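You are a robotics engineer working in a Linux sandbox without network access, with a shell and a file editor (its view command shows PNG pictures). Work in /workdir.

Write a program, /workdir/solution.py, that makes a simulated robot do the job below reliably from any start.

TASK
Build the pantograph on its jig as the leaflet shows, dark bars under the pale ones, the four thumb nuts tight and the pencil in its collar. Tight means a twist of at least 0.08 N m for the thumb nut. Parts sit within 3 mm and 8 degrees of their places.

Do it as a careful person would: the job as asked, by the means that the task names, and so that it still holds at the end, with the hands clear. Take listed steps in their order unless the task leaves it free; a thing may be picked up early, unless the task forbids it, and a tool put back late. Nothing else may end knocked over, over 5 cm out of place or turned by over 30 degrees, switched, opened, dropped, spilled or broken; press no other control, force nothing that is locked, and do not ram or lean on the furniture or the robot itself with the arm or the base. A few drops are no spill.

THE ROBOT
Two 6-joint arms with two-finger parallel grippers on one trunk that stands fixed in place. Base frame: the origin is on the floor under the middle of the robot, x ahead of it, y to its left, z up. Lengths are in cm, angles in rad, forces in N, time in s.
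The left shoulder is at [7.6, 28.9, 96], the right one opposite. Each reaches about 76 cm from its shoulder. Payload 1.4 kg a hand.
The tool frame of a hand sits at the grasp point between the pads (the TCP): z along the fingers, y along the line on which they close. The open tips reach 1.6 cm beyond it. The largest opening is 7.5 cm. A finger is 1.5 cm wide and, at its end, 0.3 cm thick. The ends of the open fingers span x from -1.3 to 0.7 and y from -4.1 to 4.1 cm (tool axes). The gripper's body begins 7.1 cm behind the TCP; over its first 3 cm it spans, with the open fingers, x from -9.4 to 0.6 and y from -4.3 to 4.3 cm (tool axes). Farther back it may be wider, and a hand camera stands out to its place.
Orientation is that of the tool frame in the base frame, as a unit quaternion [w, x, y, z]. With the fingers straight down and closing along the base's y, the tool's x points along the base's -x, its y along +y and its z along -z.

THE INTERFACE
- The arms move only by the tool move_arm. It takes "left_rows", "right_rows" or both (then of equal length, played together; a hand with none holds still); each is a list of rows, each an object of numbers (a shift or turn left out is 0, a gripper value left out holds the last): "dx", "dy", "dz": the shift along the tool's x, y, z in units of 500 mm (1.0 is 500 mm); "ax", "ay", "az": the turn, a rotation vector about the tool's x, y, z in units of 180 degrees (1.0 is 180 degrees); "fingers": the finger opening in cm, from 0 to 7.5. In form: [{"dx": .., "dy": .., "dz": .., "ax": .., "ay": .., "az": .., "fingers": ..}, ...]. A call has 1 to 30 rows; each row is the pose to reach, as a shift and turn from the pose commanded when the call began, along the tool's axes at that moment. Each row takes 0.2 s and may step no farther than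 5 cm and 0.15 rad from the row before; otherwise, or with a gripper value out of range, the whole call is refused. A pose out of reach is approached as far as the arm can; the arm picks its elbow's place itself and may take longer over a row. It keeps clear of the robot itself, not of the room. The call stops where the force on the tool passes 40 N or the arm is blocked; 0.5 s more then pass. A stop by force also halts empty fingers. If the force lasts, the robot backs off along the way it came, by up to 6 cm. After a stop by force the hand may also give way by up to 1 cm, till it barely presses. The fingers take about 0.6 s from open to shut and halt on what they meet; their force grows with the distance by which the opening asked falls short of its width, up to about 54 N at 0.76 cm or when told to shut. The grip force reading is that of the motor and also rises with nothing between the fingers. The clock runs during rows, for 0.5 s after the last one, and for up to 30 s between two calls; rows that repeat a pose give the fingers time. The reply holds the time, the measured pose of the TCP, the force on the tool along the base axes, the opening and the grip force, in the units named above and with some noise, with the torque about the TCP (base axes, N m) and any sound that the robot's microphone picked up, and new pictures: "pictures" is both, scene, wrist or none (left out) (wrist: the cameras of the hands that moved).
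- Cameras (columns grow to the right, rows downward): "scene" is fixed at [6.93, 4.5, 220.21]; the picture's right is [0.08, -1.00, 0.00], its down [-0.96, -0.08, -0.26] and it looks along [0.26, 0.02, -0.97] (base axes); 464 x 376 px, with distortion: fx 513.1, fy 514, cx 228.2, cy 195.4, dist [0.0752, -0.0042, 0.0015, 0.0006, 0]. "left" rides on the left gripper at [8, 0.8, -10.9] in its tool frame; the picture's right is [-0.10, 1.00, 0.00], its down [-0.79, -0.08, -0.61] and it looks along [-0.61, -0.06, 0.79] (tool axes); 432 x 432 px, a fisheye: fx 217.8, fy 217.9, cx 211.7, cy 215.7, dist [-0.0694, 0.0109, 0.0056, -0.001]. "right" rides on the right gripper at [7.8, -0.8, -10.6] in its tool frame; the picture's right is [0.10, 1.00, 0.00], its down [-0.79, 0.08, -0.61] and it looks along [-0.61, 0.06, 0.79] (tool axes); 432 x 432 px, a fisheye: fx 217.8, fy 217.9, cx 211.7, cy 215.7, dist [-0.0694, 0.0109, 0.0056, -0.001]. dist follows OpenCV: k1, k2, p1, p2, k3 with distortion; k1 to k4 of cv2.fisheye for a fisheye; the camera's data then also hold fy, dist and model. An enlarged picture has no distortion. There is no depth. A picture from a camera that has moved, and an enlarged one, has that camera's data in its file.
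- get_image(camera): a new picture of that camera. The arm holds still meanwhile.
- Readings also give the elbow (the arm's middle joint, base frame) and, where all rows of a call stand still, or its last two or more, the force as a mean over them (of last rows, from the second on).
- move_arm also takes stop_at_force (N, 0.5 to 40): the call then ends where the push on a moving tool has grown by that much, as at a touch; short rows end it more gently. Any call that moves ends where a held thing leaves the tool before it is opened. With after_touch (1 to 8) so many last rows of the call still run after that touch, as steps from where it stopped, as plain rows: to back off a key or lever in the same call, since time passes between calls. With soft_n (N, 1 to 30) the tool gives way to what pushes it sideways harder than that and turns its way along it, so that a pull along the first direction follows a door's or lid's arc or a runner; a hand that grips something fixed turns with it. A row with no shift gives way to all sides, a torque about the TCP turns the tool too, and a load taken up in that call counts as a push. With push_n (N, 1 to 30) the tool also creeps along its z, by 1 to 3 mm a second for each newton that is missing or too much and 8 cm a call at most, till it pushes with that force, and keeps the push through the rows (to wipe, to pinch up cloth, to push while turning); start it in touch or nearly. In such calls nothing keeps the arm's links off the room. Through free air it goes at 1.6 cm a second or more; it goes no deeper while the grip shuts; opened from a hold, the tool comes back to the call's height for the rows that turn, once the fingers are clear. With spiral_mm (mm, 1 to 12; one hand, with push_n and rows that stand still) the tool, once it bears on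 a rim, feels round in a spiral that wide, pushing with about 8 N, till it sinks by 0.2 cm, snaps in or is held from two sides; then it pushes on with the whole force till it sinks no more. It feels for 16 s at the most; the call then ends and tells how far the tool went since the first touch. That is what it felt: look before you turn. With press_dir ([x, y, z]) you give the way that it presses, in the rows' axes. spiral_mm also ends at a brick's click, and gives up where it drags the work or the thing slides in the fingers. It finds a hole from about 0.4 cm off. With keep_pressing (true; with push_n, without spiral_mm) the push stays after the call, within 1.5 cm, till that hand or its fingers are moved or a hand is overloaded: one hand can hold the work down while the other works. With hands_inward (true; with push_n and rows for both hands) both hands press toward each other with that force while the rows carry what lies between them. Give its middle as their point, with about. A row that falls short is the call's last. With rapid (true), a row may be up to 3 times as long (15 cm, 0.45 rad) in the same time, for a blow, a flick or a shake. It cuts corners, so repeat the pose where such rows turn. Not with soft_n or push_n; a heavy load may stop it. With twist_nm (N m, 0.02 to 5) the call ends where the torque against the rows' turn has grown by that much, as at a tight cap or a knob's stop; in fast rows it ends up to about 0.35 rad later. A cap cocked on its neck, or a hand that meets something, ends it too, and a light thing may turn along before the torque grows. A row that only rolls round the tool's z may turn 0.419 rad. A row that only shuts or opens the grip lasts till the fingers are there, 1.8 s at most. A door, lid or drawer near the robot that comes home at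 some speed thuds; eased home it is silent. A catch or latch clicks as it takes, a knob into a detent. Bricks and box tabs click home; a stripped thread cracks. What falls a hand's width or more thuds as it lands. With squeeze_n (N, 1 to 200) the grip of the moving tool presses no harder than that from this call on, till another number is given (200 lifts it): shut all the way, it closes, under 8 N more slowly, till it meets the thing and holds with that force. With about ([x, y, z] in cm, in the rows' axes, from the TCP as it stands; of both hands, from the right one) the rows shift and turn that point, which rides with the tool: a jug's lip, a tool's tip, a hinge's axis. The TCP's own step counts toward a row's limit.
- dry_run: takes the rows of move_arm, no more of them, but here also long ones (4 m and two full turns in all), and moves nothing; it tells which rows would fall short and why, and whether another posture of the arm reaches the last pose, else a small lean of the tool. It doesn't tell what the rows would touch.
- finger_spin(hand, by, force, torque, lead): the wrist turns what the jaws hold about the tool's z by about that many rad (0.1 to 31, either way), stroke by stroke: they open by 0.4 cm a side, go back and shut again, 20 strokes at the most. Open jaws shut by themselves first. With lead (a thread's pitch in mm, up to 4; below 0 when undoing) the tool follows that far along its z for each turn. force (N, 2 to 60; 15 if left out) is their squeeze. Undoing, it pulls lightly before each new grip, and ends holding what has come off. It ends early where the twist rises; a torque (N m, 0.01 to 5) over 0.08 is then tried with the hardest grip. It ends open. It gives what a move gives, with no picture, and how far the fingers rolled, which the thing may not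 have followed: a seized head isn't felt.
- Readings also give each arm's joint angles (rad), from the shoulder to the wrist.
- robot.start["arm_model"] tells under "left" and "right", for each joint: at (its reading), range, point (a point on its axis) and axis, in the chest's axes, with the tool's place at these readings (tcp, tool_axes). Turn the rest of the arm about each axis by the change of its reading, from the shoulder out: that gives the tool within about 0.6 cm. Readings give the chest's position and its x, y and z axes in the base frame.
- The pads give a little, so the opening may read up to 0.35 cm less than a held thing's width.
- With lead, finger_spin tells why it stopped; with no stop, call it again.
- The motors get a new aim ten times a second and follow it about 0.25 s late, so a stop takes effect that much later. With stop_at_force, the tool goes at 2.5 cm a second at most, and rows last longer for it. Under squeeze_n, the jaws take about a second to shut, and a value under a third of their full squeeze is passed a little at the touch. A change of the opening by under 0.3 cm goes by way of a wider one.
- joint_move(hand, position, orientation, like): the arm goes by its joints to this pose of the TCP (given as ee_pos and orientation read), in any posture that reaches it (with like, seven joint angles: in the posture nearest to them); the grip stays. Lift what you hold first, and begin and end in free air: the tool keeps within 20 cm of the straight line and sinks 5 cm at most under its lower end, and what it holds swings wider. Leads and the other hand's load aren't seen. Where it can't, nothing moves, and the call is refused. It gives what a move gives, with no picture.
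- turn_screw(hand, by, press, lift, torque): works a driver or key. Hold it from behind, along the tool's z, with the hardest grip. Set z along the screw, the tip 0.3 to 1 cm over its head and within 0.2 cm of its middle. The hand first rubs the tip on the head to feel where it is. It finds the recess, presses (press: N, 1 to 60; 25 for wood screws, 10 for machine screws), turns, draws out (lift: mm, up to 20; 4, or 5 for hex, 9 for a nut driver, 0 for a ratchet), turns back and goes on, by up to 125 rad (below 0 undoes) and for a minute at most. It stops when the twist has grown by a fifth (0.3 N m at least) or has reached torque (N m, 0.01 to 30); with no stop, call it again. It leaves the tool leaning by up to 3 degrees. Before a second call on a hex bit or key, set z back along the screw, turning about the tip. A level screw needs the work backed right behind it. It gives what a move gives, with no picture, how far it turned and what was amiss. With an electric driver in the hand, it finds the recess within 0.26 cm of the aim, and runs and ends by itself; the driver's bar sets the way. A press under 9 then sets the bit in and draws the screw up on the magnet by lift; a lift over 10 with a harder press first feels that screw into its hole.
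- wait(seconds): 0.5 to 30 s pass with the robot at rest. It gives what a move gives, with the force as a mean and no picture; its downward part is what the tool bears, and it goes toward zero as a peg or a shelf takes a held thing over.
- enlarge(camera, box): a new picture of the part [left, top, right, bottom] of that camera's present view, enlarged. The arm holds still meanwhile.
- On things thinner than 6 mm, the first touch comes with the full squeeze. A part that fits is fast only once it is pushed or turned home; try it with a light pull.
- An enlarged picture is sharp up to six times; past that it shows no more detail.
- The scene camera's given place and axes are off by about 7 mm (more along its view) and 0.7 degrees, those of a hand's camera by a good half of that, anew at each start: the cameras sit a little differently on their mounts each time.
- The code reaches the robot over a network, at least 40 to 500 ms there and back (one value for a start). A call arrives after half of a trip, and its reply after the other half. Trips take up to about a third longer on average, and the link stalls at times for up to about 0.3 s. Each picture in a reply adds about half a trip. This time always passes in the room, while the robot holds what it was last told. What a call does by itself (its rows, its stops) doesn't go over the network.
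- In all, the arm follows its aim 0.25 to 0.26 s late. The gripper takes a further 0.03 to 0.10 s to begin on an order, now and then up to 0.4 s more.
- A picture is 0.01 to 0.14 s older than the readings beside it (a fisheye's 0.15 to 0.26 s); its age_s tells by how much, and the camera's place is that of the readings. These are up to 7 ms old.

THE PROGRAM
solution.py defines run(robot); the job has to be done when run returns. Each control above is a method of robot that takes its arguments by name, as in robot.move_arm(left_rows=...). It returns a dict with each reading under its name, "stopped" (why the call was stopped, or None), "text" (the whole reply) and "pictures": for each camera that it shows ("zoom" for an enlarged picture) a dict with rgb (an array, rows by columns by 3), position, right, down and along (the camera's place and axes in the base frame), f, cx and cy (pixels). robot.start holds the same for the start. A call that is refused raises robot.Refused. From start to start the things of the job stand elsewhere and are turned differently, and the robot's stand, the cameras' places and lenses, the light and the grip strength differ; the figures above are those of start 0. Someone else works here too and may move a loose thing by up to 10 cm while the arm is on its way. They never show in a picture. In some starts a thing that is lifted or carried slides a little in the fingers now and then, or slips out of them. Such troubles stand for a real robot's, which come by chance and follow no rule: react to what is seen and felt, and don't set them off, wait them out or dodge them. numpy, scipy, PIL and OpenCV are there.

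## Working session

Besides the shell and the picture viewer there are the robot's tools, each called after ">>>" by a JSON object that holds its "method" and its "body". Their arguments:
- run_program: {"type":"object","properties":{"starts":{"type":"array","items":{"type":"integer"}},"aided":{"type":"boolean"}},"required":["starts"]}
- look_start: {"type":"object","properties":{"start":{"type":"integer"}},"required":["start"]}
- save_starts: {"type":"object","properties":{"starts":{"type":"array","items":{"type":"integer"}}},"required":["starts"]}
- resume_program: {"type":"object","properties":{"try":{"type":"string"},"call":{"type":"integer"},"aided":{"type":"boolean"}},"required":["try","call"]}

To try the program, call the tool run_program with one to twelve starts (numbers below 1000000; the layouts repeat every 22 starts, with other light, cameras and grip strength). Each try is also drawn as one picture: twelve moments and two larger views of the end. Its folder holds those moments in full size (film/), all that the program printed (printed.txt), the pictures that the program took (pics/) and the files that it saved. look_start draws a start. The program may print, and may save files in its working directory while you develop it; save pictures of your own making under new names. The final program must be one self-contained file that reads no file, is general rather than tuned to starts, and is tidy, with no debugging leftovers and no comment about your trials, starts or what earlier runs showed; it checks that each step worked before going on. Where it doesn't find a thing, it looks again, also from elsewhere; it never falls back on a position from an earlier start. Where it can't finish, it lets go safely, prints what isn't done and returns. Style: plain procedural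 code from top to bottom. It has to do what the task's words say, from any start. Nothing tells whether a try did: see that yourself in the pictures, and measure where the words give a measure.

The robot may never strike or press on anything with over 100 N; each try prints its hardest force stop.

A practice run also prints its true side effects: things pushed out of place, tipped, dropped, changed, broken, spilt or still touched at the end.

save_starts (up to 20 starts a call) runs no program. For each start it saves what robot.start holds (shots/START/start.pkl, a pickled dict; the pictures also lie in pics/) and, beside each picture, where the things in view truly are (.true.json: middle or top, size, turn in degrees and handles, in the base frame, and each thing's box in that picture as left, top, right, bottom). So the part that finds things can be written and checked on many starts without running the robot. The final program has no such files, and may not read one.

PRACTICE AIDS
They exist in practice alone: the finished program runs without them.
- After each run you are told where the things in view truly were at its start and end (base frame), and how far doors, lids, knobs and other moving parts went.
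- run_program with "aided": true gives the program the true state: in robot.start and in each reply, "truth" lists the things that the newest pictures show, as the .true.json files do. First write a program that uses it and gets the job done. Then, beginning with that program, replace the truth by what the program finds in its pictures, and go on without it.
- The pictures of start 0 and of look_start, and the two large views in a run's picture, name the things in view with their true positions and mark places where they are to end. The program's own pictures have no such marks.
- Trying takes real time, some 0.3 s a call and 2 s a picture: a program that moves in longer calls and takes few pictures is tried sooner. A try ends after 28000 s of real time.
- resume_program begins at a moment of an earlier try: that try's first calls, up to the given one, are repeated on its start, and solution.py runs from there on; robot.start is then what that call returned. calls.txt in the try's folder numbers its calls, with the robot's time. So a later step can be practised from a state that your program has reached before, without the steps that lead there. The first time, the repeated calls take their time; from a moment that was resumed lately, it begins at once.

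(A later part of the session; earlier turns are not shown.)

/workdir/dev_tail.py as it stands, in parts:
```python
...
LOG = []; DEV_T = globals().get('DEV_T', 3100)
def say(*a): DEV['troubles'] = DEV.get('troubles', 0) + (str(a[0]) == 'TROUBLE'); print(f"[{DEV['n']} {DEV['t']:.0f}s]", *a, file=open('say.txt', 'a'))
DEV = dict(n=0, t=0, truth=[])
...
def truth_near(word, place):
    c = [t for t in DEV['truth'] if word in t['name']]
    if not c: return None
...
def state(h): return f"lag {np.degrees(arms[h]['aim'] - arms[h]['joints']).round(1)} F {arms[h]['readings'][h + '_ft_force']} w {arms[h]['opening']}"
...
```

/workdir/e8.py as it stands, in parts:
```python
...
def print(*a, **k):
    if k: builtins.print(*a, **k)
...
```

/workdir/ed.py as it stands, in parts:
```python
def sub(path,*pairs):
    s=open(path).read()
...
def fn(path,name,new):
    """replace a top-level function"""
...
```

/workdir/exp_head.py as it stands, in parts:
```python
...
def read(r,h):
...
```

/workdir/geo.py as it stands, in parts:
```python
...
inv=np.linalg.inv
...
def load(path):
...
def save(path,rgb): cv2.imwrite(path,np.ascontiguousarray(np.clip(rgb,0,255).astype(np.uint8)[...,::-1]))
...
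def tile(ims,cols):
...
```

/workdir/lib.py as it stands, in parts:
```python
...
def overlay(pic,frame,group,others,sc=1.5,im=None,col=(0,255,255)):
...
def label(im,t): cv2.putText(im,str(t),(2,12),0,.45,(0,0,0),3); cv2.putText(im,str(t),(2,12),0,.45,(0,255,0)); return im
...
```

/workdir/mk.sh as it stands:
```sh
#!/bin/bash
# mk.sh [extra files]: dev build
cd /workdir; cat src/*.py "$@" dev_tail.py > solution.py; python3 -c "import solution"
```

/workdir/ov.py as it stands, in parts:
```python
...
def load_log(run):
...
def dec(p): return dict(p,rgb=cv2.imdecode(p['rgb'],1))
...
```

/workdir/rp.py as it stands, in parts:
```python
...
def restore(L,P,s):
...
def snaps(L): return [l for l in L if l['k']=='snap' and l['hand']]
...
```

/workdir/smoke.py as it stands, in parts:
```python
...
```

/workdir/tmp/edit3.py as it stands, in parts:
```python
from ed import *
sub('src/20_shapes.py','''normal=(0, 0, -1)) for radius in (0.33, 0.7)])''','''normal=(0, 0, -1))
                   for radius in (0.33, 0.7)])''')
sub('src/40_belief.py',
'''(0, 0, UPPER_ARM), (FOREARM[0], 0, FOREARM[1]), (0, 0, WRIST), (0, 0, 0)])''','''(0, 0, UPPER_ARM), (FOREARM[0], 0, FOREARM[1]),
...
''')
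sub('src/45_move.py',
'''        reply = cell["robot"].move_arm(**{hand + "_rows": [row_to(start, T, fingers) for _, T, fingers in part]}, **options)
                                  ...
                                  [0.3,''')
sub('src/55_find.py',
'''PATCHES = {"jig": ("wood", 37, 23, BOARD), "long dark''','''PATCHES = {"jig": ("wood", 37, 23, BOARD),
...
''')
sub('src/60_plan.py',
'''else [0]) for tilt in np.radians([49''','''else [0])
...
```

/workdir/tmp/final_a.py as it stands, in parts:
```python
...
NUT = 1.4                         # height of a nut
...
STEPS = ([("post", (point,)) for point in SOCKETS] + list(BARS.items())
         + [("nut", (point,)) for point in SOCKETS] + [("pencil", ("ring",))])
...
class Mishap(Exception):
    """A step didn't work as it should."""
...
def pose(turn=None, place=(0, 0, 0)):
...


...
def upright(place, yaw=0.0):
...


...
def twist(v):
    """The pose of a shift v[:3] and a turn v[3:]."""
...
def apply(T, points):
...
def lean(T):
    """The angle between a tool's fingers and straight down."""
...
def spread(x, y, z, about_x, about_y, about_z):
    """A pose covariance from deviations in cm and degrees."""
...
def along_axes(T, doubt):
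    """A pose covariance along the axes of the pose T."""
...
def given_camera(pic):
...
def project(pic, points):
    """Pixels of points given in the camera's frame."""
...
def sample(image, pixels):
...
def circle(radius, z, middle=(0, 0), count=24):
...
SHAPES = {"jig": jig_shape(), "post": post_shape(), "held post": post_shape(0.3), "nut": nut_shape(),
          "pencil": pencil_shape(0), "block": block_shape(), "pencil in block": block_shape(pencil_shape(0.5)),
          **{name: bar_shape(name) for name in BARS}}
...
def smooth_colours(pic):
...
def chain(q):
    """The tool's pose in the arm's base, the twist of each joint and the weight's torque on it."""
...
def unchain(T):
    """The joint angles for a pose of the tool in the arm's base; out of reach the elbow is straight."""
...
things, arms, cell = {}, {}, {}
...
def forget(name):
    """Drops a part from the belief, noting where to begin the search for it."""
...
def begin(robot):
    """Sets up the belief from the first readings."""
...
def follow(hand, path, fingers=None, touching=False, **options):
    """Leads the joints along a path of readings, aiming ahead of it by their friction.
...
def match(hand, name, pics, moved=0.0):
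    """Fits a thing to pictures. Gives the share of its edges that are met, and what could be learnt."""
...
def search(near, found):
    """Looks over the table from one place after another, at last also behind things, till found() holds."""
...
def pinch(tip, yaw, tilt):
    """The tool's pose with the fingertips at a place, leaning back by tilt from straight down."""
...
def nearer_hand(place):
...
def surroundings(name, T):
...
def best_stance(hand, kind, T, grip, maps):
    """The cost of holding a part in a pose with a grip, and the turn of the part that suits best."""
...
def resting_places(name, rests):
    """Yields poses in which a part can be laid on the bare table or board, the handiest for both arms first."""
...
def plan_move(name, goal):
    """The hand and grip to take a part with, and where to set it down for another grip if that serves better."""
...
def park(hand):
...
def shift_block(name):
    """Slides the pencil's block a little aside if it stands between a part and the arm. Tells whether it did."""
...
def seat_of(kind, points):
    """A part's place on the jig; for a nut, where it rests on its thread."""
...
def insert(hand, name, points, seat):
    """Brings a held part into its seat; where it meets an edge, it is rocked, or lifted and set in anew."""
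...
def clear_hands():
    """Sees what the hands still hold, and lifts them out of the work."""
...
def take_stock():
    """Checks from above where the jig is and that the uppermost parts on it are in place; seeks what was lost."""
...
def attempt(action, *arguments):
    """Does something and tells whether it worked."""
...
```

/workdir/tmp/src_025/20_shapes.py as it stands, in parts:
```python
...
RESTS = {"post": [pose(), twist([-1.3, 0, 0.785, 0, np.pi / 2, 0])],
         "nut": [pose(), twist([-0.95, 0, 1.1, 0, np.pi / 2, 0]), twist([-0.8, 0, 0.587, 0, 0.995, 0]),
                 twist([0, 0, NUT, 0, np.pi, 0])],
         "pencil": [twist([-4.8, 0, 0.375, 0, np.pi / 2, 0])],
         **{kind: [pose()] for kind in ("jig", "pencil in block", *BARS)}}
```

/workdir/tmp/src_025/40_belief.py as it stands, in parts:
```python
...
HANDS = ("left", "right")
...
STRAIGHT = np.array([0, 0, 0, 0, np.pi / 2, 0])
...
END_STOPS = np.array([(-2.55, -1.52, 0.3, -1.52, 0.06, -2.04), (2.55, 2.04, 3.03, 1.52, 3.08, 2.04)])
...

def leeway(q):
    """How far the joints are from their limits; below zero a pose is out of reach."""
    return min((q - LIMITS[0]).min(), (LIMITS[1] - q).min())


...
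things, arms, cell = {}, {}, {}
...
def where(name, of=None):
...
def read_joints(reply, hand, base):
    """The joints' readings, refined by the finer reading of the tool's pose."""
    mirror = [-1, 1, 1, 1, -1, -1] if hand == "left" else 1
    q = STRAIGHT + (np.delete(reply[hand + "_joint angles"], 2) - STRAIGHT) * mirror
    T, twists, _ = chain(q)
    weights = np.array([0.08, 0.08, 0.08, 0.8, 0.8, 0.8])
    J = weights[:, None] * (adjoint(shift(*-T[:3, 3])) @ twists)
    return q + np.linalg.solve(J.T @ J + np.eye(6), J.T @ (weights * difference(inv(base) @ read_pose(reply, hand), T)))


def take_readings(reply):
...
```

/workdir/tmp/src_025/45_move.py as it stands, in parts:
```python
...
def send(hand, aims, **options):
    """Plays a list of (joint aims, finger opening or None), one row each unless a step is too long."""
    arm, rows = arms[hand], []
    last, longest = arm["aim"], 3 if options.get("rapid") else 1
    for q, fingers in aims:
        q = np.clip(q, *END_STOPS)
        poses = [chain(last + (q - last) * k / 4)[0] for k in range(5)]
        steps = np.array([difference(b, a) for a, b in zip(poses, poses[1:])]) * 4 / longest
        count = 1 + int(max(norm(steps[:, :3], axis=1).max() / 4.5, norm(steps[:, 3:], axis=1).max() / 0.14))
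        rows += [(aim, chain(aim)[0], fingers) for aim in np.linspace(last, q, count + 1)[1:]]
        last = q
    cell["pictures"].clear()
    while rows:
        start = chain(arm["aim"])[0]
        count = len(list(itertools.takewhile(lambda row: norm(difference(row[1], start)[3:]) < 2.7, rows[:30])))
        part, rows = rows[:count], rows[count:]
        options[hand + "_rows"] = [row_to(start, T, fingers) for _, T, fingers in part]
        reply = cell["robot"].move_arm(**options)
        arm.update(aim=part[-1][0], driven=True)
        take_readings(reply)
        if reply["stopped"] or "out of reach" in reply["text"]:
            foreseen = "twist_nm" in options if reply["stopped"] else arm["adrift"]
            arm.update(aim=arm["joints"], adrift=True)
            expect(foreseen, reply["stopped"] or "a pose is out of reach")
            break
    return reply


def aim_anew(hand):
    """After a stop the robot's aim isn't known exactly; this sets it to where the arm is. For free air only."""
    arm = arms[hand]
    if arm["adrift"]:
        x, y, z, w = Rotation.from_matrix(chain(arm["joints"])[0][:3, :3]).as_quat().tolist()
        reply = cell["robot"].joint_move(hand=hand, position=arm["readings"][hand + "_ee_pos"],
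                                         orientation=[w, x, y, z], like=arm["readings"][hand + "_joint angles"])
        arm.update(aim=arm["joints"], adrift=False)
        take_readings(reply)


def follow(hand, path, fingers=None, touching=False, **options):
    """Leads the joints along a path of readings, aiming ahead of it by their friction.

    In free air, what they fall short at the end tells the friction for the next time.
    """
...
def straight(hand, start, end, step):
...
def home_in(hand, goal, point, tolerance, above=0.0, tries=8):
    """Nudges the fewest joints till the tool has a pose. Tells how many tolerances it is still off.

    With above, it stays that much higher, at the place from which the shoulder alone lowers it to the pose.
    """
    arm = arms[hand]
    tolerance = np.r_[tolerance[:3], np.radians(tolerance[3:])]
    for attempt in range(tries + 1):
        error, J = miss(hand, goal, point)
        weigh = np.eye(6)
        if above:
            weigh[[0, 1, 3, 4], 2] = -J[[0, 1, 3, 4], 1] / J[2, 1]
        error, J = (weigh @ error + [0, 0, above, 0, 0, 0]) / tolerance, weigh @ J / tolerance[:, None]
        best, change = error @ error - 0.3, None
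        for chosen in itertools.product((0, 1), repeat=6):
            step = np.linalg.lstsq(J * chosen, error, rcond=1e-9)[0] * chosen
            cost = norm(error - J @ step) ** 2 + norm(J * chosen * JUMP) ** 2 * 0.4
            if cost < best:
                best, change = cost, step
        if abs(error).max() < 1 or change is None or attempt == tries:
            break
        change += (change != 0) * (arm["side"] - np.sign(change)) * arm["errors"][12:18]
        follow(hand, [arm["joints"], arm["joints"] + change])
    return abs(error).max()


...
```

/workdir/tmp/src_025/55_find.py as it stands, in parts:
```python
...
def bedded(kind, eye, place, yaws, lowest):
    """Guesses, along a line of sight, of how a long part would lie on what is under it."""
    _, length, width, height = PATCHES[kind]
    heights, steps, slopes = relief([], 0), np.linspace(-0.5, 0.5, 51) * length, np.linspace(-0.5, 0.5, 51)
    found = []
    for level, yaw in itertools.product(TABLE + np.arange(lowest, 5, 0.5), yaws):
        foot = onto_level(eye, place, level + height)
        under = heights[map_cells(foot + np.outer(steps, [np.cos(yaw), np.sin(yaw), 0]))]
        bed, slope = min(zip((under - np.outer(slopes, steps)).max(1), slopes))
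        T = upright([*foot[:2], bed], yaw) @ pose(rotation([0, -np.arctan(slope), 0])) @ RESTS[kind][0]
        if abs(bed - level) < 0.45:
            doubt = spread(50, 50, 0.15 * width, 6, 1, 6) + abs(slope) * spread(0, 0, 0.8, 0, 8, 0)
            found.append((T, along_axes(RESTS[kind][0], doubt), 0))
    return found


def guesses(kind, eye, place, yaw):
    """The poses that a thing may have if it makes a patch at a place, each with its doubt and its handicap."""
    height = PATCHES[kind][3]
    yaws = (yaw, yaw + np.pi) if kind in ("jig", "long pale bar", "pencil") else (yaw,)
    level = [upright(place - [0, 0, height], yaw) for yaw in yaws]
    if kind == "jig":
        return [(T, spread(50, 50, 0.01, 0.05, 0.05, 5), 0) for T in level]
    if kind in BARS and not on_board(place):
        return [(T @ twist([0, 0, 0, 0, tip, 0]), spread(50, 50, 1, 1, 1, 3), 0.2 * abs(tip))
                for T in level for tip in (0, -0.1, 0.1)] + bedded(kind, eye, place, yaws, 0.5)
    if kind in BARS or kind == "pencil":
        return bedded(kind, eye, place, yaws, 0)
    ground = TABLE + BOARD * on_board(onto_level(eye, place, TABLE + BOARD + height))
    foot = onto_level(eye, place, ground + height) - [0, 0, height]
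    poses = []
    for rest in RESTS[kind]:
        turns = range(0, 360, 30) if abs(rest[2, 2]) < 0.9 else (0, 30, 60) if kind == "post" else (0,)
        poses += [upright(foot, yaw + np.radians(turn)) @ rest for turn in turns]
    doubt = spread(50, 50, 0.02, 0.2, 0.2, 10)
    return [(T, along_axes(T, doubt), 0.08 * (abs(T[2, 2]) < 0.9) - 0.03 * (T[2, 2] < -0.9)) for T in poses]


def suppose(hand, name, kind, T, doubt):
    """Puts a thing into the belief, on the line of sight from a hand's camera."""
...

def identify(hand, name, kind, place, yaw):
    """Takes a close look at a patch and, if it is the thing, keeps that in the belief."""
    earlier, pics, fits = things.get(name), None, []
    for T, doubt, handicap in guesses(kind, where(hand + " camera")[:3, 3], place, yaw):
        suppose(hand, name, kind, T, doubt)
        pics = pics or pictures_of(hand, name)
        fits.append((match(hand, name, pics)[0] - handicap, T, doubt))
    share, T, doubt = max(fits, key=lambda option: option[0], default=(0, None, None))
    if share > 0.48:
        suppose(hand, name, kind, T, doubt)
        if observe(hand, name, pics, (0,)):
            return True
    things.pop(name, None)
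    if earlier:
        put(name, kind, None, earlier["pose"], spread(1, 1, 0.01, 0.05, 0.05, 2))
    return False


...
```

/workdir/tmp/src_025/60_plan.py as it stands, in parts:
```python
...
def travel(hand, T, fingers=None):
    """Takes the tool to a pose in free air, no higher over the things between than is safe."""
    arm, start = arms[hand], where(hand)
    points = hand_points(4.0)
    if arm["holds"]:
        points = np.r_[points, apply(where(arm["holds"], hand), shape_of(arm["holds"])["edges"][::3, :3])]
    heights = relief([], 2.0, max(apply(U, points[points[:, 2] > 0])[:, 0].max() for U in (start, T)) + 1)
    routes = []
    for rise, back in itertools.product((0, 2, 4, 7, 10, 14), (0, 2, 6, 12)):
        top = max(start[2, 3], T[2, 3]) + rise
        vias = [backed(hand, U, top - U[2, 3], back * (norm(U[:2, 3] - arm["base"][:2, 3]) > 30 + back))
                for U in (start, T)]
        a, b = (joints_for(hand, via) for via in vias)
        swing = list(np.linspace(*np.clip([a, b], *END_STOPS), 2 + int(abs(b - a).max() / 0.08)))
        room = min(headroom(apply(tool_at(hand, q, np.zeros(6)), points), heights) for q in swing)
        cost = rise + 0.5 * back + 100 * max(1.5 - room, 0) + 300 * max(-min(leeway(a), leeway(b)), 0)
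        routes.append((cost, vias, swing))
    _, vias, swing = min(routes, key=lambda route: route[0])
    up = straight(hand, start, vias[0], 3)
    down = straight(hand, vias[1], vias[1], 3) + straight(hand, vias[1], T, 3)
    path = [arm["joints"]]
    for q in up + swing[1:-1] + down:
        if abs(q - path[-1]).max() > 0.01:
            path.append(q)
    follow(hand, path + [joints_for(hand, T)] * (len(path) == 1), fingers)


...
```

View /workdir/tmp/a.png

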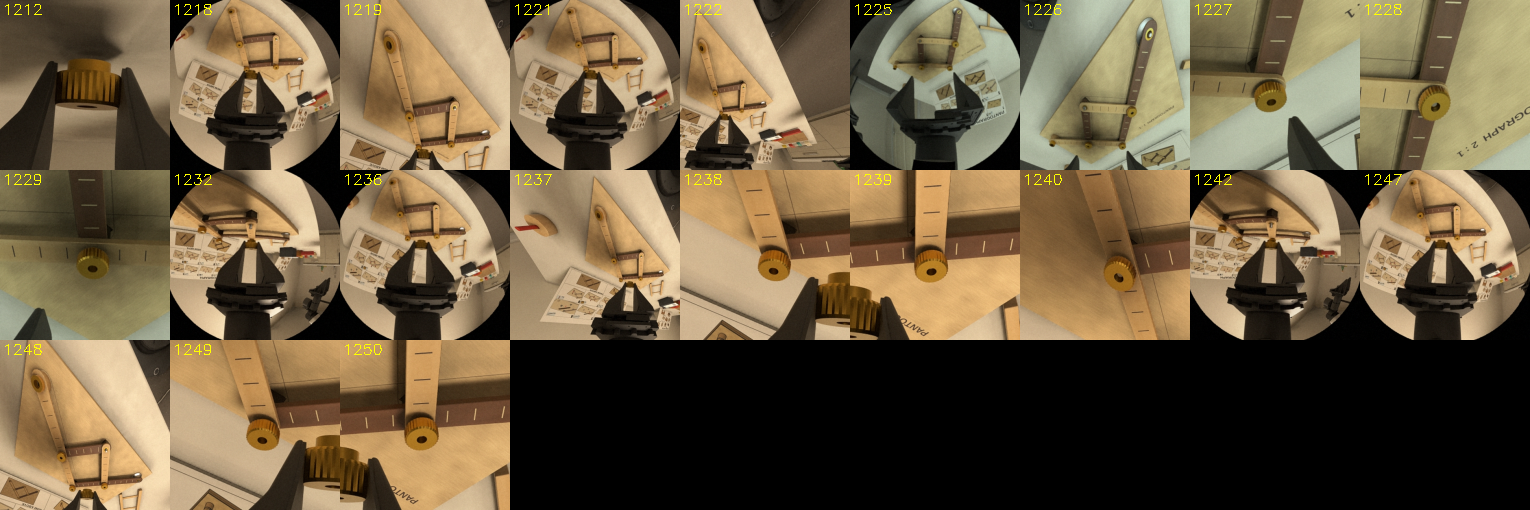

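```bash
cd /workdir; python3 - <<'E'
import pickle,glob,collections,re,numpy as np
np.set_printoptions(suppress=True,precision=2,linewidth=200)
lag=[];nud=[];txt=collections.Counter();el=[]
for f in sorted(glob.glob('runs/0*/log.pkl')):
    if int(f[5:8])<18: continue
    L=pickle.load(open(f,'rb'))
    for l in L:
        if l['k']=='call':
            last=l
            for x in l['r']['text'].split('\n'):
                if re.search('short|reach|limit|far as',x): txt[re.sub(r'[-\d.]+','#',x)[:230]]+=1
        if l['k']=='send':
            if not last['r']['stopped']: lag.append((abs(l['aims'][-1][0]-l['q']).max(),f[5:-8],l['n'],l['aims'][-1][0]-l['q'],l['q'][2]))
            if l['nudge']: nud.append((abs(l['aims'][-1][0]-l['q0']).max(),f[5:-8],l['n'],l['aims'][-1][0]-l['q0'],l['q0'][2]))
            el.append((l['q'][2],f[5:-8],l['n']))
for A in (lag,nud):
    A.sort(key=lambda a:-a[0]); print(len(A),np.percentile([a[0] for a in A],[50,90,99,99.9]))
    for a in A[:14]: print('  ',a[1:4],round(a[4],2))
print([(round(float(e[0]),2),)+e[1:] for e in sorted(el)[:12]])
for k,v in txt.most_common(12): print(v,k)
print(L[0]['start']['arm_model']['right']['range'],L[0]['start']['arm_model']['left']['range'])
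E
```

```text
23626 [0.01 0.02 0.04 0.07]
   ('022_start153', 335, array([ 1.52, -0.77,  0.47, -0.3 ,  0.37, -0.36])) 1.5
   ('022_start142', 710, array([ 1.44, -0.62,  0.38, -0.31,  0.38, -0.44])) 1.6
   ('022_start142', 724, array([ 1.44, -0.6 ,  0.39, -0.31,  0.39, -0.45])) 1.6
   ('018_start104', 956, array([ 0.  ,  0.08, -0.18,  0.09, -0.01,  0.  ])) 0.43
   ('018_start103', 688, array([-0.  ,  0.02, -0.01, -0.12,  0.04, -0.03])) 0.82
   ('023_start175', 106, array([-0.  ,  0.04, -0.12,  0.04,  0.01, -0.  ])) 0.42
   ('019_start125', 475, array([-0.  ,  0.02, -0.02, -0.12,  0.04, -0.03])) 0.82
   ('018_start104', 707, array([ 0.  ,  0.03, -0.03, -0.11,  0.01, -0.04])) 0.81
   ('023_start164', 956, array([-0.01,  0.01, -0.01, -0.01,  0.01,  0.1 ])) 1.43
   ('023_start175', 100, array([-0.  ,  0.07, -0.09,  0.02,  0.01, -0.01])) 0.37
   ('023_start167', 508, array([-0.01,  0.01, -0.  , -0.01,  0.01,  0.09])) 1.9
   ('018_start104', 953, array([ 0.  , -0.07,  0.09, -0.07,  0.01,  0.  ])) 0.25
   ('023_start167', 1014, array([-0.  ,  0.01, -0.01, -0.03, -0.01,  0.08])) 1.1
   ('022_start135', 752, array([ 0.08, -0.08,  0.01,  0.05, -0.06, -0.01])) 1.97
4909 [0.02 0.03 0.07 0.16]
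   ('023_start194', 708, array([-0.  ,  0.  ,  0.  ,  0.01,  0.06,  0.22])) 1.15
   ('018_start104', 1098, array([ 0.06,  0.02,  0.  , -0.03,  0.17,  0.1 ])) 2.47
   ('019_start115', 938, array([-0.04,  0.01,  0.  , -0.02, -0.11, -0.17])) 2.21
   ('018_start106', 215, array([ 0.03, -0.01, -0.05,  0.07,  0.08,  0.17])) 2.58
   ('023_start157', 923, array([ 0.02,  0.  ,  0.  , -0.01, -0.03, -0.16])) 2.0
   ('018_start104', 1069, array([ 0.06,  0.02,  0.  , -0.03,  0.16,  0.1 ])) 2.45
   ('019_start127', 942, array([-0.  ,  0.  ,  0.  ,  0.  ,  0.03,  0.15])) 1.39
   ('019_start115', 693, array([-0.  ,  0.01,  0.  , -0.  , -0.03, -0.15])) 1.49
   ('023_start168', 713, array([-0.  ,  0.  ,  0.  , -0.01,  0.03,  0.15])) 1.23
   ('019_start114', 659, array([ 0.  , -0.02, -0.01, -0.02,  0.05,  0.15])) 0.91
   ('022_start153', 374, array([-0.  , -0.08,  0.15, -0.11,  0.01, -0.01])) 0.85
   ('022_start153', 523, array([-0.  , -0.07,  0.15, -0.1 ,  0.01,  0.01])) 0.9
   ('023_start155', 562, array([-0.  ,  0.  ,  0.  , -0.01, -0.03, -0.14])) 1.12
   ('019_start127', 943, array([-0.  ,  0.  ,  0.  , -0.02,  0.  , -0.14])) 1.4
[(0.25, '018_start104', 953), (0.26, '018_start104', 955), (0.26, '018_start104', 954), (0.28, '018_start104', 952), (0.29, '023_start171', 204), (0.31, '018_start104', 951), (0.31, '023_start175', 107), (0.32, '018_start104', 949), (0.35, '023_start175', 103), (0.36, '023_start175', 101), (0.37, '023_start175', 100), (0.38, '023_start171', 178)]
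19 left hand out of reach, approached as far as the arm can: row # (row #: joint # at its end (# is at the shoulder); short by # cm and # rad)
4 right hand out of reach, approached as far as the arm can: row # (row #: the arm would meet the robot's body; short by # cm and # rad)
1 right hand out of reach, approached as far as the arm can: row # (row #: joint # at its end (# is at the shoulder); short by # cm and # rad)
1 left hand out of reach, approached as far as the arm can: row # (row #: the arm would meet the other arm; short by # cm and # rad)
1 stopped in row # (right hand): the force on the tool passed its limit at # N (the readings are from after the stop); the commanded pose is now the measured one
1 right hand out of reach, approached as far as the arm can: row # (row #: the arm would meet the other arm; short by # cm and # rad)
[[-2.58309, 3.01942], [-1.53589, 2.05949], [0.0, 0.0], [0.03491, 3.05433], [-1.53589, 1.53589], [0.03491, 3.10669], [-2.05949, 2.05949]] [[-2.58309, 3.01942], [-1.53589, 2.05949], [0.0, 0.0], [0.03491, 3.05433], [-1.53589, 1.53589], [0.03491, 3.10669], [-2.05949, 2.05949]]
```

```bash
cd /workdir; python3 - <<'E'
from lib import *
np.set_printoptions(suppress=True,precision=3,linewidth=200)
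run='runs/025_start238/pics/'
class R: start=pickle.load(open('shots/238/start.pkl','rb'))
begin(R); hand='right'; M=things['right camera']['pose'].copy()
for n in (809,1151,1166,1172,1178,1185,1193,1199,1218,1221,1232,1236,1242,1247):
    T=given_camera(json.load(open(run+f'{n}_right.json')))@inv(M); print(n,unchain(inv(arms[hand]['base'])@T),T[:3,3],np.degrees(lean(T)).round(1))
for r,a,b in (('018_start104',947,960),('023_start175',98,112),('023_start171',200,208)):
  L=pickle.load(open(f'runs/{r}/log.pkl','rb')); print(r)
  for l in L:
    if l['k']=='send' and a<=l['n']<=b: print(l['n'],l['aims'][-1][0][1:4],l['q'][1:4],(chain(l['q'])[0]-chain(l['aims'][-1][0])[0])[:3,3],l['nudge'])
E
sed -n 1120,1180p runs/025_start238/calls.txt | awk '{printf "%s:%s:%s ", $1, $2, substr($4,1,1)}'
```

```text
809 [ 0.533  0.674  1.053  1.144  1.548 -0.009] [45.26  -6.453 94.418] 15.5
1151 [-0.116  1.129  0.924  0.185  1.36  -0.166] [ 72.254 -34.962  83.118] 52.8
1166 [ 0.528  1.135  0.385  1.393  1.549 -0.01 ] [50.122 -3.917 89.969] 13.1
1172 [-0.094  1.463  0.336  0.656  1.464 -0.11 ] [ 71.125 -34.827  77.821] 39.7
1178 [ 0.53   1.108  0.378  1.396  1.555 -0.   ] [50.261 -3.797 91.481] 14.9
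1185 [-0.127  1.438  0.365  0.657  1.315 -0.202] [ 70.893 -34.884  78.6  ] 41.3
1193 [ 0.536  1.117  0.381  1.395  1.548 -0.002] [49.987 -3.437 90.969] 14.3
1199 [-0.103  1.434  0.352  0.679  1.415 -0.128] [ 70.812 -34.688  78.844] 39.6
1218 [0.532 0.666 1.059 1.136 1.567 0.006] [45.498 -6.665 94.641] 16.1
1221 [0.538 0.667 1.052 1.143 1.567 0.016] [45.305 -6.403 94.753] 16.0
1232 [ 0.674  0.35   2.243 -0.278  1.537 -0.001] [39.76  -2.338 83.509] 47.4
1236 [0.586 0.644 1.079 1.135 1.56  0.016] [43.744 -4.64  94.997] 16.2
1242 [ 0.674  0.351  2.235 -0.273  1.541  0.004] [39.923 -2.24  83.668] 47.5
1247 [0.585 0.652 1.082 1.132 1.563 0.013] [43.815 -4.747 94.605] 15.8
018_start104
947 [1.298 0.605 1.363] [1.3   0.571 1.373] [ 0.553 -0.038  0.797] False
949 [1.537 0.248 1.578] [1.478 0.325 1.534] [ 0.459 -0.124  1.074] False
951 [1.484 0.361 1.491] [1.496 0.306 1.514] [ 0.531 -0.098  0.771] True
952 [1.483 0.323 1.509] [1.487 0.284 1.529] [ 0.331 -0.123  0.749] True
953 [1.473 0.344 1.502] [1.542 0.254 1.569] [-0.835  0.082 -1.065] True
954 [1.528 0.222 1.559] [1.512 0.26  1.529] [ 0.144 -0.189 -0.207] True
955 [1.528 0.222 1.559] [1.513 0.258 1.531] [ 0.131 -0.179 -0.209] False
956 [1.409 0.249 1.637] [1.327 0.43  1.543] [-0.285 -0.195 -0.405] False
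959 [0.598 1.616 0.945] [0.592 1.624 0.941] [-0.2    0.205 -0.137] False
023_start175
99 [1.33  0.44  1.119] [1.329 0.42  1.127] [0.207 0.181 0.553] False
100 [1.433 0.272 1.168] [1.366 0.365 1.148] [-0.467  0.117  1.124] False
101 [1.453 0.3   1.168] [1.385 0.361 1.168] [-0.221  0.246  2.009] False
103 [1.336 0.271 1.274] [1.34  0.351 1.258] [-1.237 -0.422 -2.295] False
106 [1.336 0.3   1.274] [1.299 0.422 1.229] [-0.934 -0.238 -1.224] False
107 [1.212 0.266 1.445] [1.224 0.306 1.402] [ 0.251  0.165 -1.551] False
108 [0.444 1.401 0.958] [0.44  1.414 0.943] [ 0.107 -0.104 -0.165] False
111 [0.499 1.879 0.508] [0.503 1.884 0.519] [-0.419 -0.364 -0.274] False
023_start171
200 [1.195 0.553 1.225] [1.234 0.534 1.236] [-0.364 -0.081 -1.421] False
204 [1.366 0.313 1.301] [1.413 0.295 1.326] [-0.931 -0.35  -1.874] False
205 [1.308 0.441 1.213] [1.312 0.468 1.197] [-0.251 -0.214 -0.903] False
208 [1.316 0.462 1.188] [1.299 0.466 1.181] [ 0.405 -0.022  0.782] True
1120:2246.3:m 1121:2246.7:g 1122:2246.9:e 1123:2247.4:e 1124:2247.7:e 1125:2248.0:e 1126:2260.4:m 1127:2260.8:g 1128:2261.0:e 1129:2261.3:e 1130:2264.1:m 1131:2264.5:e 1132:2267.2:m 1133:2267.6:e 1134:2269.6:m 1135:2271.4:m 1136:2273.2:m 1137:2274.9:m 1138:2276.1:m 1139:2278.6:m 1140:2279.0:e 1141:2286.5:m 1142:2287.6:m 1143:2290.7:m 1144:2291.6:j 1145:2296.9:m 1146:2297.3:g 1147:2297.6:e 1148:2299.8:m 1149:2300.2:g 1150:2301.3:e 1151:2306.1:m 1152:2311.2:m 1153:2311.6:g 1154:2312.9:e 1155:2313.5:e 1156:2313.8:e 1157:2314.1:e 1158:2319.3:m 1159:2325.0:m 1160:2325.4:g 1161:2326.8:m 1162:2329.4:m 1163:2334.3:m 1164:2334.7:g 1165:2334.9:e 1166:2335.4:e 1167:2335.7:e 1168:2336.0:e 1169:2341.4:m 1170:2341.8:g 1171:2343.1:m 1172:2345.8:m 1173:2350.6:m 1174:2351.1:g 1175:2351.3:e 1176:2351.8:e 1177:2352.1:e 1178:2352.4:e 1179:2358.8:m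 1180:2359.2:g 
```

```bash
cd /workdir; cat > tmp/edit4.py <<'E'
from ed import *
sub('src/40_belief.py',
'''def leeway(q):''','''def bent(q, least=0.4):
    """Joint angles for nearly the same pose, within the end stops and with the elbow safely short of straight."""
    return np.clip(q + max(least - q[2], 0) * np.array([0, -0.5, 1, -0.5, 0, 0]), *END_STOPS)


def mirrored(hand, q):
    """Turns the joint angles that the robot reads into those of the chain, and back."""
    return STRAIGHT + (q - STRAIGHT) * ([-1, 1, 1, 1, -1, -1] if hand == "left" else 1)


def leeway(q):''',
'''    mirror = [-1, 1, 1, 1, -1, -1] if hand == "left" else 1
    q = STRAIGHT + (np.delete(reply[hand + "_joint angles"], 2) - STRAIGHT) * mirror
''','''    q = mirrored(hand, np.delete(reply[hand + "_joint angles"], 2))
''')
sub('src/45_move.py',
'''        q = np.clip(q, *END_STOPS)
''','''        q = bent(q)
''',
'''            break
    return reply
''','''            break
        if abs(arm["aim"] - arm["joints"]).max() > 0.22 and not arm["adrift"]:
            arm["adrift"] = True
            raise Mishap("the arm hasn't followed")
    return reply
''',
'''            if cost < best:
''','''            if cost < best and abs(step[:4]).max() < 0.2:
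''')
fn('src/45_move.py','aim_anew','''
def aim_anew(hand):
    """After a stop the robot's aim isn't known and the elbow may be overstretched; this mends both, in free air."""
    arm = arms[hand]
    if arm["adrift"]:
        q = bent(arm["joints"], 0.7)
        T = arm["base"] @ chain(q)[0]
        x, y, z, w = Rotation.from_matrix(T[:3, :3]).as_quat().tolist()
        reply = cell["robot"].joint_move(hand=hand, position=T[:3, 3].tolist(), orientation=[w, x, y, z],
                                         like=np.insert(mirrored(hand, q), 2, 0).tolist())
        arm.update(aim=q, adrift=False)
        take_readings(reply)
        if reply["stopped"]:
            arm.update(aim=arm["joints"], adrift=True)
''')
sub('src/60_plan.py','np.linspace(*np.clip([a, b], *END_STOPS), 2','np.linspace(bent(a), bent(b), 2')
sub('src/20_shapes.py','twist([-0.8, 0, 0.587, 0, 0.995, 0])','twist([-0.75, 0, 0.56, 0, 0.91, 0])')
sub('src/55_find.py',
'''    poses = []
    for rest in RESTS[kind]:
        turns = range(0, 360, 30) if abs(rest[2, 2]) < 0.9 else (0, 30, 60) if kind == "post" else (0,)
        poses += [upright(foot, yaw + np.radians(turn)) @ rest for turn in turns]
    doubt = spread(50, 50, 0.02, 0.2, 0.2, 10)
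    return [(T, along_axes(T, doubt), 0.08 * (abs(T[2, 2]) < 0.9) - 0.03 * (T[2, 2] < -0.9)) for T in poses]
''','''    found = []
    for rest in RESTS[kind]:
        lying = abs(rest[2, 2]) < 0.9
        doubt = along_axes(rest, spread(50, 50, 0.02, 0.2, 4 if lying and kind == "nut" else 0.2, 10))
        found += [(upright(foot, yaw + np.radians(turn)) @ rest, doubt, 0.08 * lying - 0.03 * (rest[2, 2] < -0.9))
                  for turn in (range(0, 360, 30) if lying else (0, 30, 60) if kind == "post" else (0,))]
    return found
''')
E
PYTHONPATH=. python3 tmp/edit4.py; python3 t55.py | tail -11
cat > t58.py <<'E'
# nut identification over logged snaps, and the accuracy of chain() against the readings
from rp import *
import lib,sys
from multiprocessing import Pool
def go(run):
    L,P=load_log(run); out=[]; err=0
    class R: start=L[0]['start']
    begin(R)
    for l in L[::7]:
        if l['k']=='call':
            for h in HANDS:
                if h+'_ee_pos' in l['r']: err=max(err,norm((arms[h]['base']@chain(read_joints(l['r'],h,arms[h]['base']))[0])[:3,3]-l['r'][h+'_ee_pos']))
    calls={l['n']:l for l in L if l['k']=='call'}
    for s in snaps(L):
        restore(L,P,s); hand=s['hand']; cam=where(hand+' camera'); n=s['n']+1; base=dict(things)
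        while n in calls and calls[n]['name']=='enlarge':
            o=[l for l in L if l['k']=='obs' and l['n']==n and l['name'].startswith('nut')]
            tr=[t for t in calls[n]['r'].get('truth',[]) if 'nut' in t['name']]
            if o and tr and o[0]['name'] not in base:
                place=apply(o[0]['camera']@o[0]['found'],(0,0,.9)); t=min(tr,key=lambda t:norm(np.array(t['centre'])-place))
                if norm(np.array(t['centre'])-place)<3.5 and o[0]['met']>.4:
                    pic=dec(P[f'{n}_zoom']); res=[]
                    for T,d,h in guesses('nut',cam[:3,3],place+[.15,.1,0],0.3):
                        suppose(hand,'n','nut',T,d); m,l=match(hand,'n',[pic]); F=where('n')@twist(l[2]); res.append((round(float(m-h),2),int(np.degrees(np.arccos(np.clip(F[2,2],-1,1)))))); del things['n']
                    res.sort(reverse=True); other=next(r for r in res if abs(r[1]-res[0][1])>15)
                    out.append((run,n,t['tilt'],res[0],other))
            n+=1
    return out,err
if __name__=='__main__':
    A=Pool(2).map(go,sys.argv[1:],1); O=sum((a[0] for a in A),[]); print(len(O),'chain err',max(a[1] for a in A))
    for o in O:
        if o[2]>5 or o[3][1]>5 or o[3][0]-o[4][0]<0.05: print(o)
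E
timeout 560 python3 t58.py 023_start163 023_start194 022_start142 022_start146 022_start153 018_start93 023_start155 023_start157 023_start164 023_start167
```

```text
1090 [ 47.2 -27.8  75. ] [((0.84), 47, -94), ((0.82), 47, -94), ((0.66), 54, 142), ((0.64), 51, 112), ((0.61), 0, 124), ((0.61), 46, 86)]
1093 [ 47.2 -27.8  75. ] [((0.84), 47, -94), ((0.82), 48, -95), ((0.6), 58, 139), ((0.57), 94, -36), ((0.56), 50, 115), ((0.55), 52, -161)]
1112 [ 47.5 -32.8  75. ] [((0.86), 47, -80), ((0.85), 47, -80), ((0.82), 47, -79), ((0.62), 92, -51), ((0.55), 48, 106), ((0.53), 55, 171)]
1115 [ 47.5 -32.5  75. ] [((0.81), 47, -80), ((0.6), 41, -83), ((0.57), 86, -70), ((0.48), 55, 106), ((0.47), 55, 155), ((0.46), 55, 87)]
1128 [ 47.8 -32.8  75. ] [((0.84), 47, -79), ((0.82), 47, -79), ((0.67), 44, -87), ((0.64), 93, -45), ((0.58), 97, -59), ((0.54), 60, 154)]
1131 [ 47.8 -32.8  75. ] [((0.81), 47, -80), ((0.79), 47, -80), ((0.78), 47, -80), ((0.55), 86, -72), ((0.51), 86, 112), ((0.5), 57, 121)]
1143 [ 47.8 -32.8  75. ] [((0.83), 47, -80), ((0.83), 47, -79), ((0.66), 44, -87), ((0.64), 94, -46), ((0.59), 95, -58), ((0.55), 55, 109)]
1146 [ 47.8 -32.8  75. ] [((0.83), 47, -80), ((0.68), 45, -86), ((0.56), 104, -75), ((0.54), 50, 160), ((0.52), 54, 130), ((0.5), 0, 164)]
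1158 [ 47.8 -32.8  75. ] [((0.79), 47, -80), ((0.66), 45, -73), ((0.61), 45, -88), ((0.58), 96, -43), ((0.52), 51, -146), ((0.5), 0, 158)]
1172 [ 47.8 -32.8  75. ] [((0.84), 47, -80), ((0.72), 45, -75), ((0.63), 98, -47), ((0.58), 99, -58), ((0.54), 49, 94), ((0.54), 51, 122)]
1175 [ 47.8 -32.8  75. ] [((0.8), 47, -79), ((0.8), 47, -79), ((0.6), 46, -88), ((0.58), 94, -44), ((0.5), 52, 125), ((0.47), 51, -169)]
63 chain err 0.014266075447325662
('023_start163', 46, 0, (0.68, 52), (0.66, 0))
('023_start194', 844, 90, (0.58, 89), (0.36, 179))
('022_start142', 474, 90, (0.73, 90), (0.49, 0))
('022_start142', 680, 180, (0.93, 179), (0.87, 0))
('022_start142', 831, 90, (0.73, 89), (0.68, 0))
('022_start146', 524, 90, (0.6, 89), (0.39, 179))
('022_start146', 781, 180, (0.86, 179), (0.62, 51))
('022_start153', 63, 0, (0.69, 55), (0.68, 0))
('022_start153', 796, 90, (0.52, 86), (0.5, 0))
('022_start153', 1006, 0, (0.74, 0), (0.71, 54))
('022_start153', 1093, 180, (0.88, 179), (0.84, 0))
('018_start93', 650, 180, (0.93, 179), (0.79, 0))
('018_start93', 686, 180, (0.91, 179), (0.81, 0))
('018_start93', 751, 180, (0.89, 179), (0.85, 0))
```

```bash
cd /workdir; python3 - <<'E'
import re
s=open('t58.py').read()
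s=s.replace("res.append((round(float(m-h),2),int(np.degrees(np.arccos(np.clip(F[2,2],-1,1))))));","res.append((round(float(m-h),2),int(np.degrees(np.arccos(np.clip(F[2,2],-1,1)))))); FR[res[-1]]=inv(cam)@F;").replace("res=[]","res=[]; FR={}")
s=s.replace("out.append((run,n,t['tilt'],res[0],other))","out.append((run,n,t['tilt'],res[0],other,[label(crop(overlay(pic,FR[r],[(SHAPES['nut'],pose())],[],2),2*project(pic,apply(FR[r],(0,0,.8)))),(n,t['tilt'],r)) for r in (res[0],other)]))")
s=s.replace("def go(","def crop(im,c): return cv2.getRectSubPix(im,(260,260),tuple(map(float,c)))\ndef go(")
s=s.replace("    for o in O:\n        if o[2]>5 or o[3][1]>5 or o[3][0]-o[4][0]<0.05: print(o)","    ims=[]\n    for o in O:\n        if o[2]>5 or o[3][1]>5 or o[3][0]-o[4][0]<0.05: print(o[:5])\n        if o[3][0]-o[4][0]<0.06 or abs(o[2]-o[3][1])>20: ims+=o[5]\n    print('upright margins',np.percentile([o[3][0]-o[4][0] for o in O if o[2]<5 and o[3][1]<5],[0,10,50]), 'scores',np.percentile([o[3][0] for o in O if o[2]<5],[0,10,50]))\n    if ims: save('tmp/a.png',tile(ims[:24],6))")
open('t58.py','w').write(s)
E
timeout 560 python3 t58.py 023_start163 023_start194 022_start142 022_start146 022_start153 018_start93 | tail -1
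```

```text
upright margins [0.03  0.121 0.2  ] scores [0.63  0.673 0.75 ]
```

View /workdir/tmp/a.png

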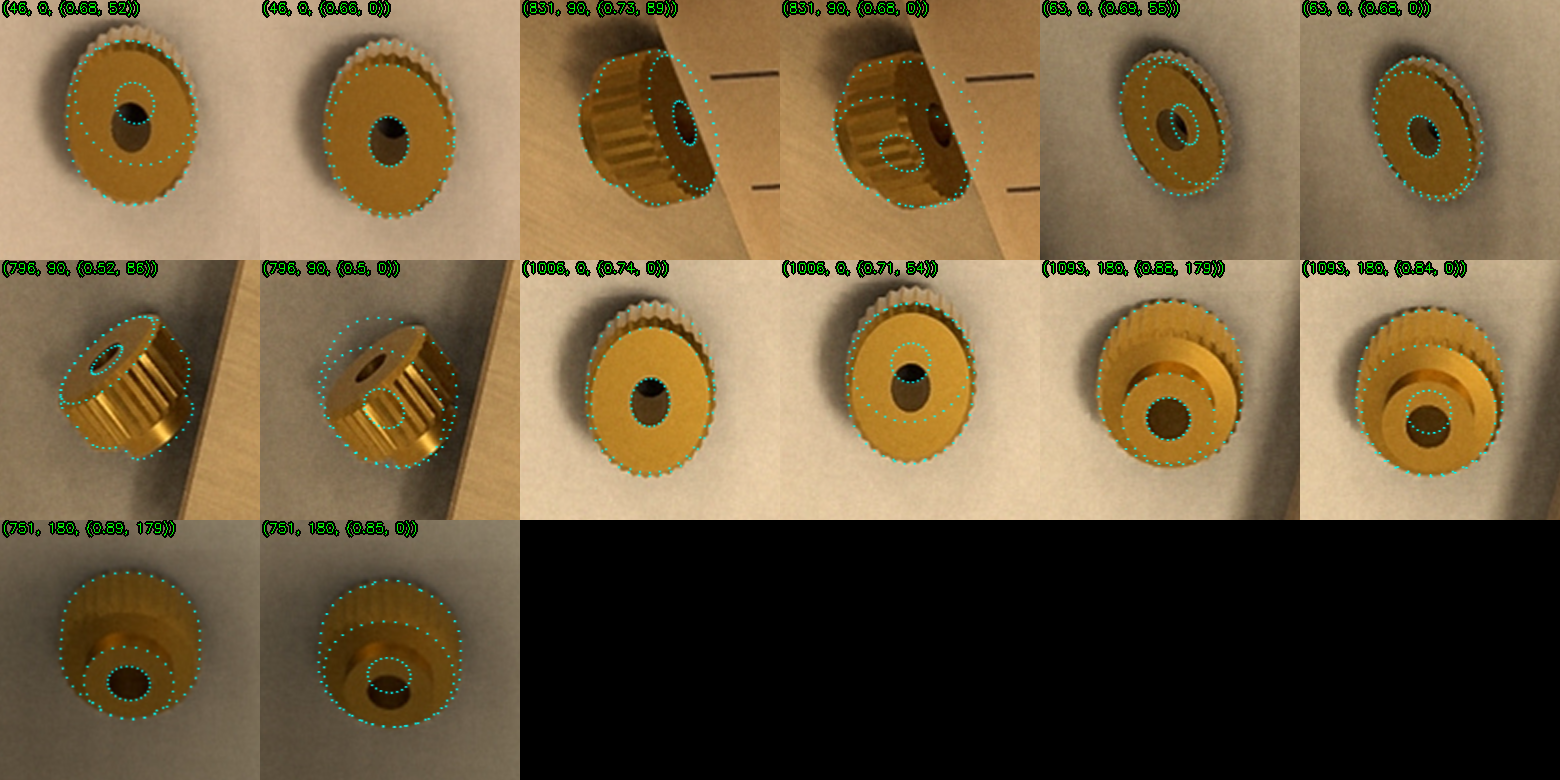

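```bash
cd /workdir; cat > tmp/edit5.py <<'E'
from ed import *
sub('src/55_find.py',
'''def identify(hand, name, kind, place, yaw):''','''def bore_met(pic, frame):
    """The share of a nut's bore that is dark in a picture, if the nut has this pose in the camera's frame."""
    end = NUT if inv(frame)[2, 3] > 0 else 0
    rings = project(pic, apply(frame, [circle(0.22, end), circle(0.47, end)]))
    inside, outside = sample(smooth_colours(pic), rings)[..., 0]
    return np.mean(inside < 0.8 * outside)


def identify(hand, name, kind, place, yaw):''',
'''        fits.append((match(hand, name, pics)[0] - handicap, T, doubt))
    share, T, doubt = max(fits, key=lambda option: option[0], default=(0, None, None))
''','''        met, lesson = match(hand, name, pics)
        bore = bore_met(pics[0], where(name, hand + " camera") @ twist(lesson[2])) if pics and kind == "nut" else 0
        fits.append((met - handicap + 0.2 * bore, met - handicap, T, doubt))
    _, share, T, doubt = max(fits, key=lambda option: option[0], default=(0, 0, None, None))
''')
s=open('t58.py').read().replace("float(m-h)","float(m-h+.2*bore_met(pic,inv(cam)@F))").replace("<0.06 or","<0.12 or"); open('t58.py','w').write(s)
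E
PYTHONPATH=. python3 tmp/edit5.py; timeout 570 python3 t58.py $(cd runs; ls -d 023_* 022_start142 022_start146 022_start153 018_start93 018_start104 018_start105); cat e8.py | head -50
```

```text
113 chain err 0.014266075447325662
('018_start104', 942, 180, (1.07, 179), (0.73, 0))
('018_start105', 769, 180, (1.06, 179), (0.74, 0))
('018_start105', 853, 180, (1.05, 179), (0.75, 0))
('018_start105', 870, 180, (1.08, 179), (0.76, 0))
('018_start93', 650, 180, (1.13, 179), (0.81, 0))
('018_start93', 686, 180, (1.11, 179), (0.84, 0))
('018_start93', 751, 180, (1.09, 179), (0.9, 0))
('022_start142', 474, 90, (0.93, 90), (0.55, 0))
('022_start142', 680, 180, (1.13, 179), (0.92, 0))
('022_start142', 831, 90, (0.93, 89), (0.7, 49))
('022_start146', 524, 90, (0.75, 89), (0.46, 64))
('022_start146', 781, 180, (1.06, 179), (0.63, 55))
('022_start153', 796, 90, (0.64, 86), (0.52, 0))
('022_start153', 1093, 180, (1.08, 179), (0.91, 0))
('023_start194', 844, 90, (0.78, 89), (0.43, 179))
upright margins [0.08 0.22 0.37] scores [0.78  0.857 0.95 ]


# ---- DEV: injected drops
INJ = dict(done=set(), armed=False)
_travel0, _send0, _begin0, _undone0 = travel, send, begin, undone
def begin(robot):
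    _begin0(robot); INJ['rng'] = np.random.default_rng(int(robot.start['pictures']['left']['rgb'].sum()))
    INJ['p'] = INJ_MODES[INJ['rng'].integers(len(INJ_MODES))]; INJ['skip'] = set(); say('MODE', INJ['p'])
def travel(hand, T, fingers=None):
    name = arms[hand]['holds']
    if name and name not in INJ['done']:
        INJ['done'].add(name); INJ['armed'] = INJ['rng'].random() < INJ['p'][things[name]['kind'].split()[-1]]
    _travel0(hand, T, fingers)
def send(hand, aims, **options):
    if not INJ['armed']: return _send0(hand, aims, **options)
    INJ['armed'] = False; k = int(min(INJ['rng'].random() * 1.1, 1) * (len(aims) - 3))
    _send0(hand, aims[:k] + [(q, arms[hand]['opening'] + 1.2) for q, _ in aims[k:k + 3]]); say('INJECT', arms[hand]['holds'], k, len(aims), where(hand)[:3, 3]); DEV['troubles'] -= 1
    raise Mishap('inj')
def undone():
    return [s for s in _undone0() if s not in INJ['skip'] and not (s in cell['mounted'] and len(cell['tight']) >= INJ_TIGHT)]
def build():
    tries = dict.fromkeys(STEPS, 0)
    while undone():
        step = undone()[0]
        if tries[step] > 3:
            if step[0] != 'nut': return
            INJ['skip'].add(step); continue
        ok = attempt(tighten if step in cell["mounted"] else mount, step); tries[step] += not ok
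        if not ok or not undone():
            any(attempt(clear_hands) and attempt(take_stock) for _ in range(2))
import builtins
def print(*a, **k):
    if k: builtins.print(*a, **k)
LOOKOUTS = LOOKOUTS[:5]
INJ_MODES = [dict(post=0, bar=0.8, nut=0.8, pencil=1), dict(post=0.6, bar=0, nut=0.8, pencil=1)]
INJ_TIGHT = 1
DEV_T = 2300


# ---- DEV: drag physics
def truth_of(hand, name):
    cell['robot'].get_image(camera=hand); return truth_near(things[name]['kind'], where(name)[:3, 3])
def refind(name):
    kind = things[name]['kind']; forget(name); search(cell.pop('last seen'), lambda: not missing())
def forced(name, way, tilt, roll):
    global plan_drag
    T = where(name); outline = apply(T, shape_of(name)["solids"][0]["corners"]); tip = np.r_[outline.mean(0)[:2], outline[:, 2].max()]
    hand = min(HANDS, key=lambda h: norm(tip - arms[h]['base'][:3, 3])); bearing = np.arctan2(*(tip - arms[hand]["base"][:3, 3])[1::-1])
    tool = pinch(tip, bearing, np.radians(tilt)) @ upright((0, 0, 0), np.radians(roll)); ends = apply(tool, box((-0.75, 0.55), (-0.25, 0.25), [1.55]))
    tool[:3, 3] += tip - ends[ends[:, 2] < ends[:, 2].min() + 0.05].mean(0); way = rotation([0, 0, bearing]) @ way
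```

```bash
cd /workdir; cat > e10.py <<'E'


# ---- DEV: flipped elbow, aslant nut, far nut
def one(n, until_upright=False):
    for _ in range(5):
        if n not in things: take_stock()
        p = plan_move(n, where('jig') @ seat_of(things[n]['kind'], ('base',)))
        say('PLAN', n, p['key'], round(p['cost'], 1), round(p['to_grip'], 1), np.degrees(lean(where(n) @ p['grip'])).round(), np.degrees(lean(p['grip'])).round(), p['stop'] is None)
        cell['used'].update([n, p['key']])
        if p['to_grip'] > 15 and shift_block(n): continue
        if np.isinf(p['cost']): return
        if attempt(pick, p['hand'], n, p['grip'], p['cost']):
            say('PICKED', state(p['hand']), arms[p['hand']]['joints'], truth_near(things[n]['kind'], where(n)[:3, 3]), where(n)[:3, 3], np.degrees(np.pi - lean(where(n))).round())
            attempt(lay_down, p['hand'], p['stop']); say('LAID', truth_near('nut', where(p['hand'])[:3, 3])); return
        clear_hands(); take_stock()
def flip(hand):
    park(hand); s = 1 if hand == 'left' else -1
    q = np.array([0.3 * s, 0.75, 0.45, 1.2, np.pi / 2, 0]); follow(hand, [arms[hand]['joints'], q])
    q = q + np.array([0, .5, -1, .5, 0, 0]) * 0.33; T = arms[hand]['base'] @ chain(q)[0]; x, y, z, w = Rotation.from_matrix(T[:3, :3]).as_quat().tolist()
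    r = cell['robot'].joint_move(hand=hand, position=T[:3, 3].tolist(), orientation=[w, x, y, z], like=np.insert(mirrored(hand, q), 2, 0).tolist())
    arms[hand]['aim'] = q; take_readings(r); say('FLIPPED', hand, arms[hand]['joints'])
def build():
    d = lambda n: min(norm(where(n)[:2, 3] - arms[h]['base'][:2, 3]) for h in HANDS)
    nuts = [n for n in things if n.startswith('nut')]
    if max(map(d, nuts)) > 64: one(max(nuts, key=d))
    else:
        hand = HANDS[int(cell['robot'].start['pictures']['left']['rgb'].sum()) % 2]
        if attempt(flip, hand): arms[hand]['adrift'] = True; attempt(aim_anew, hand); say('MENDED', arms[hand]['joints'])
        if attempt(flip, hand):
            attempt(park, hand); say('PARKED', arms[hand]['joints'], arms[hand]['aim'], [l for l in LOG if l['k'] == 'call'][-1]['r']['text'][:300]); clear_hands(); say('MENDED', arms[hand]['joints'])
            attempt(park, hand); say('PARKED', arms[hand]['joints'], arms[hand]['aim'])
    n = min(nuts, key=lambda n: abs(d(n) - 46)); hand = nearer_hand(where(n)[:3, 3]); grip = pinch((0, 0, .35), 0, np.radians(16))
    cost, turn = best_stance(hand, 'nut', where(n), grip, surroundings(n, where(n)))
    if attempt(pick, hand, n, turn @ grip, cost):
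        maps = surroundings(n, pose()); opts = [(best_stance(hand, 'nut', T, where(hand, n), maps)[0], k, T) for k, T in enumerate(itertools.islice(resting_places(n, RESTS['nut'][2:3]), 40))]
        say('ASLANT cost', min(opts)[0]); attempt(lay_down, hand, min(opts)[2]); say('ASLANT', truth_near('nut', where(hand)[:3, 3]))
        if n in things: forget(n)
        clear_hands(); one(n)
    cell['mounted'].update(dict.fromkeys(STEPS, 0)); cell['tight'].add(0)
E
./mk.sh e10.py; python3 smoke.py 40
```

```text
smoke ok after 41 calls
```

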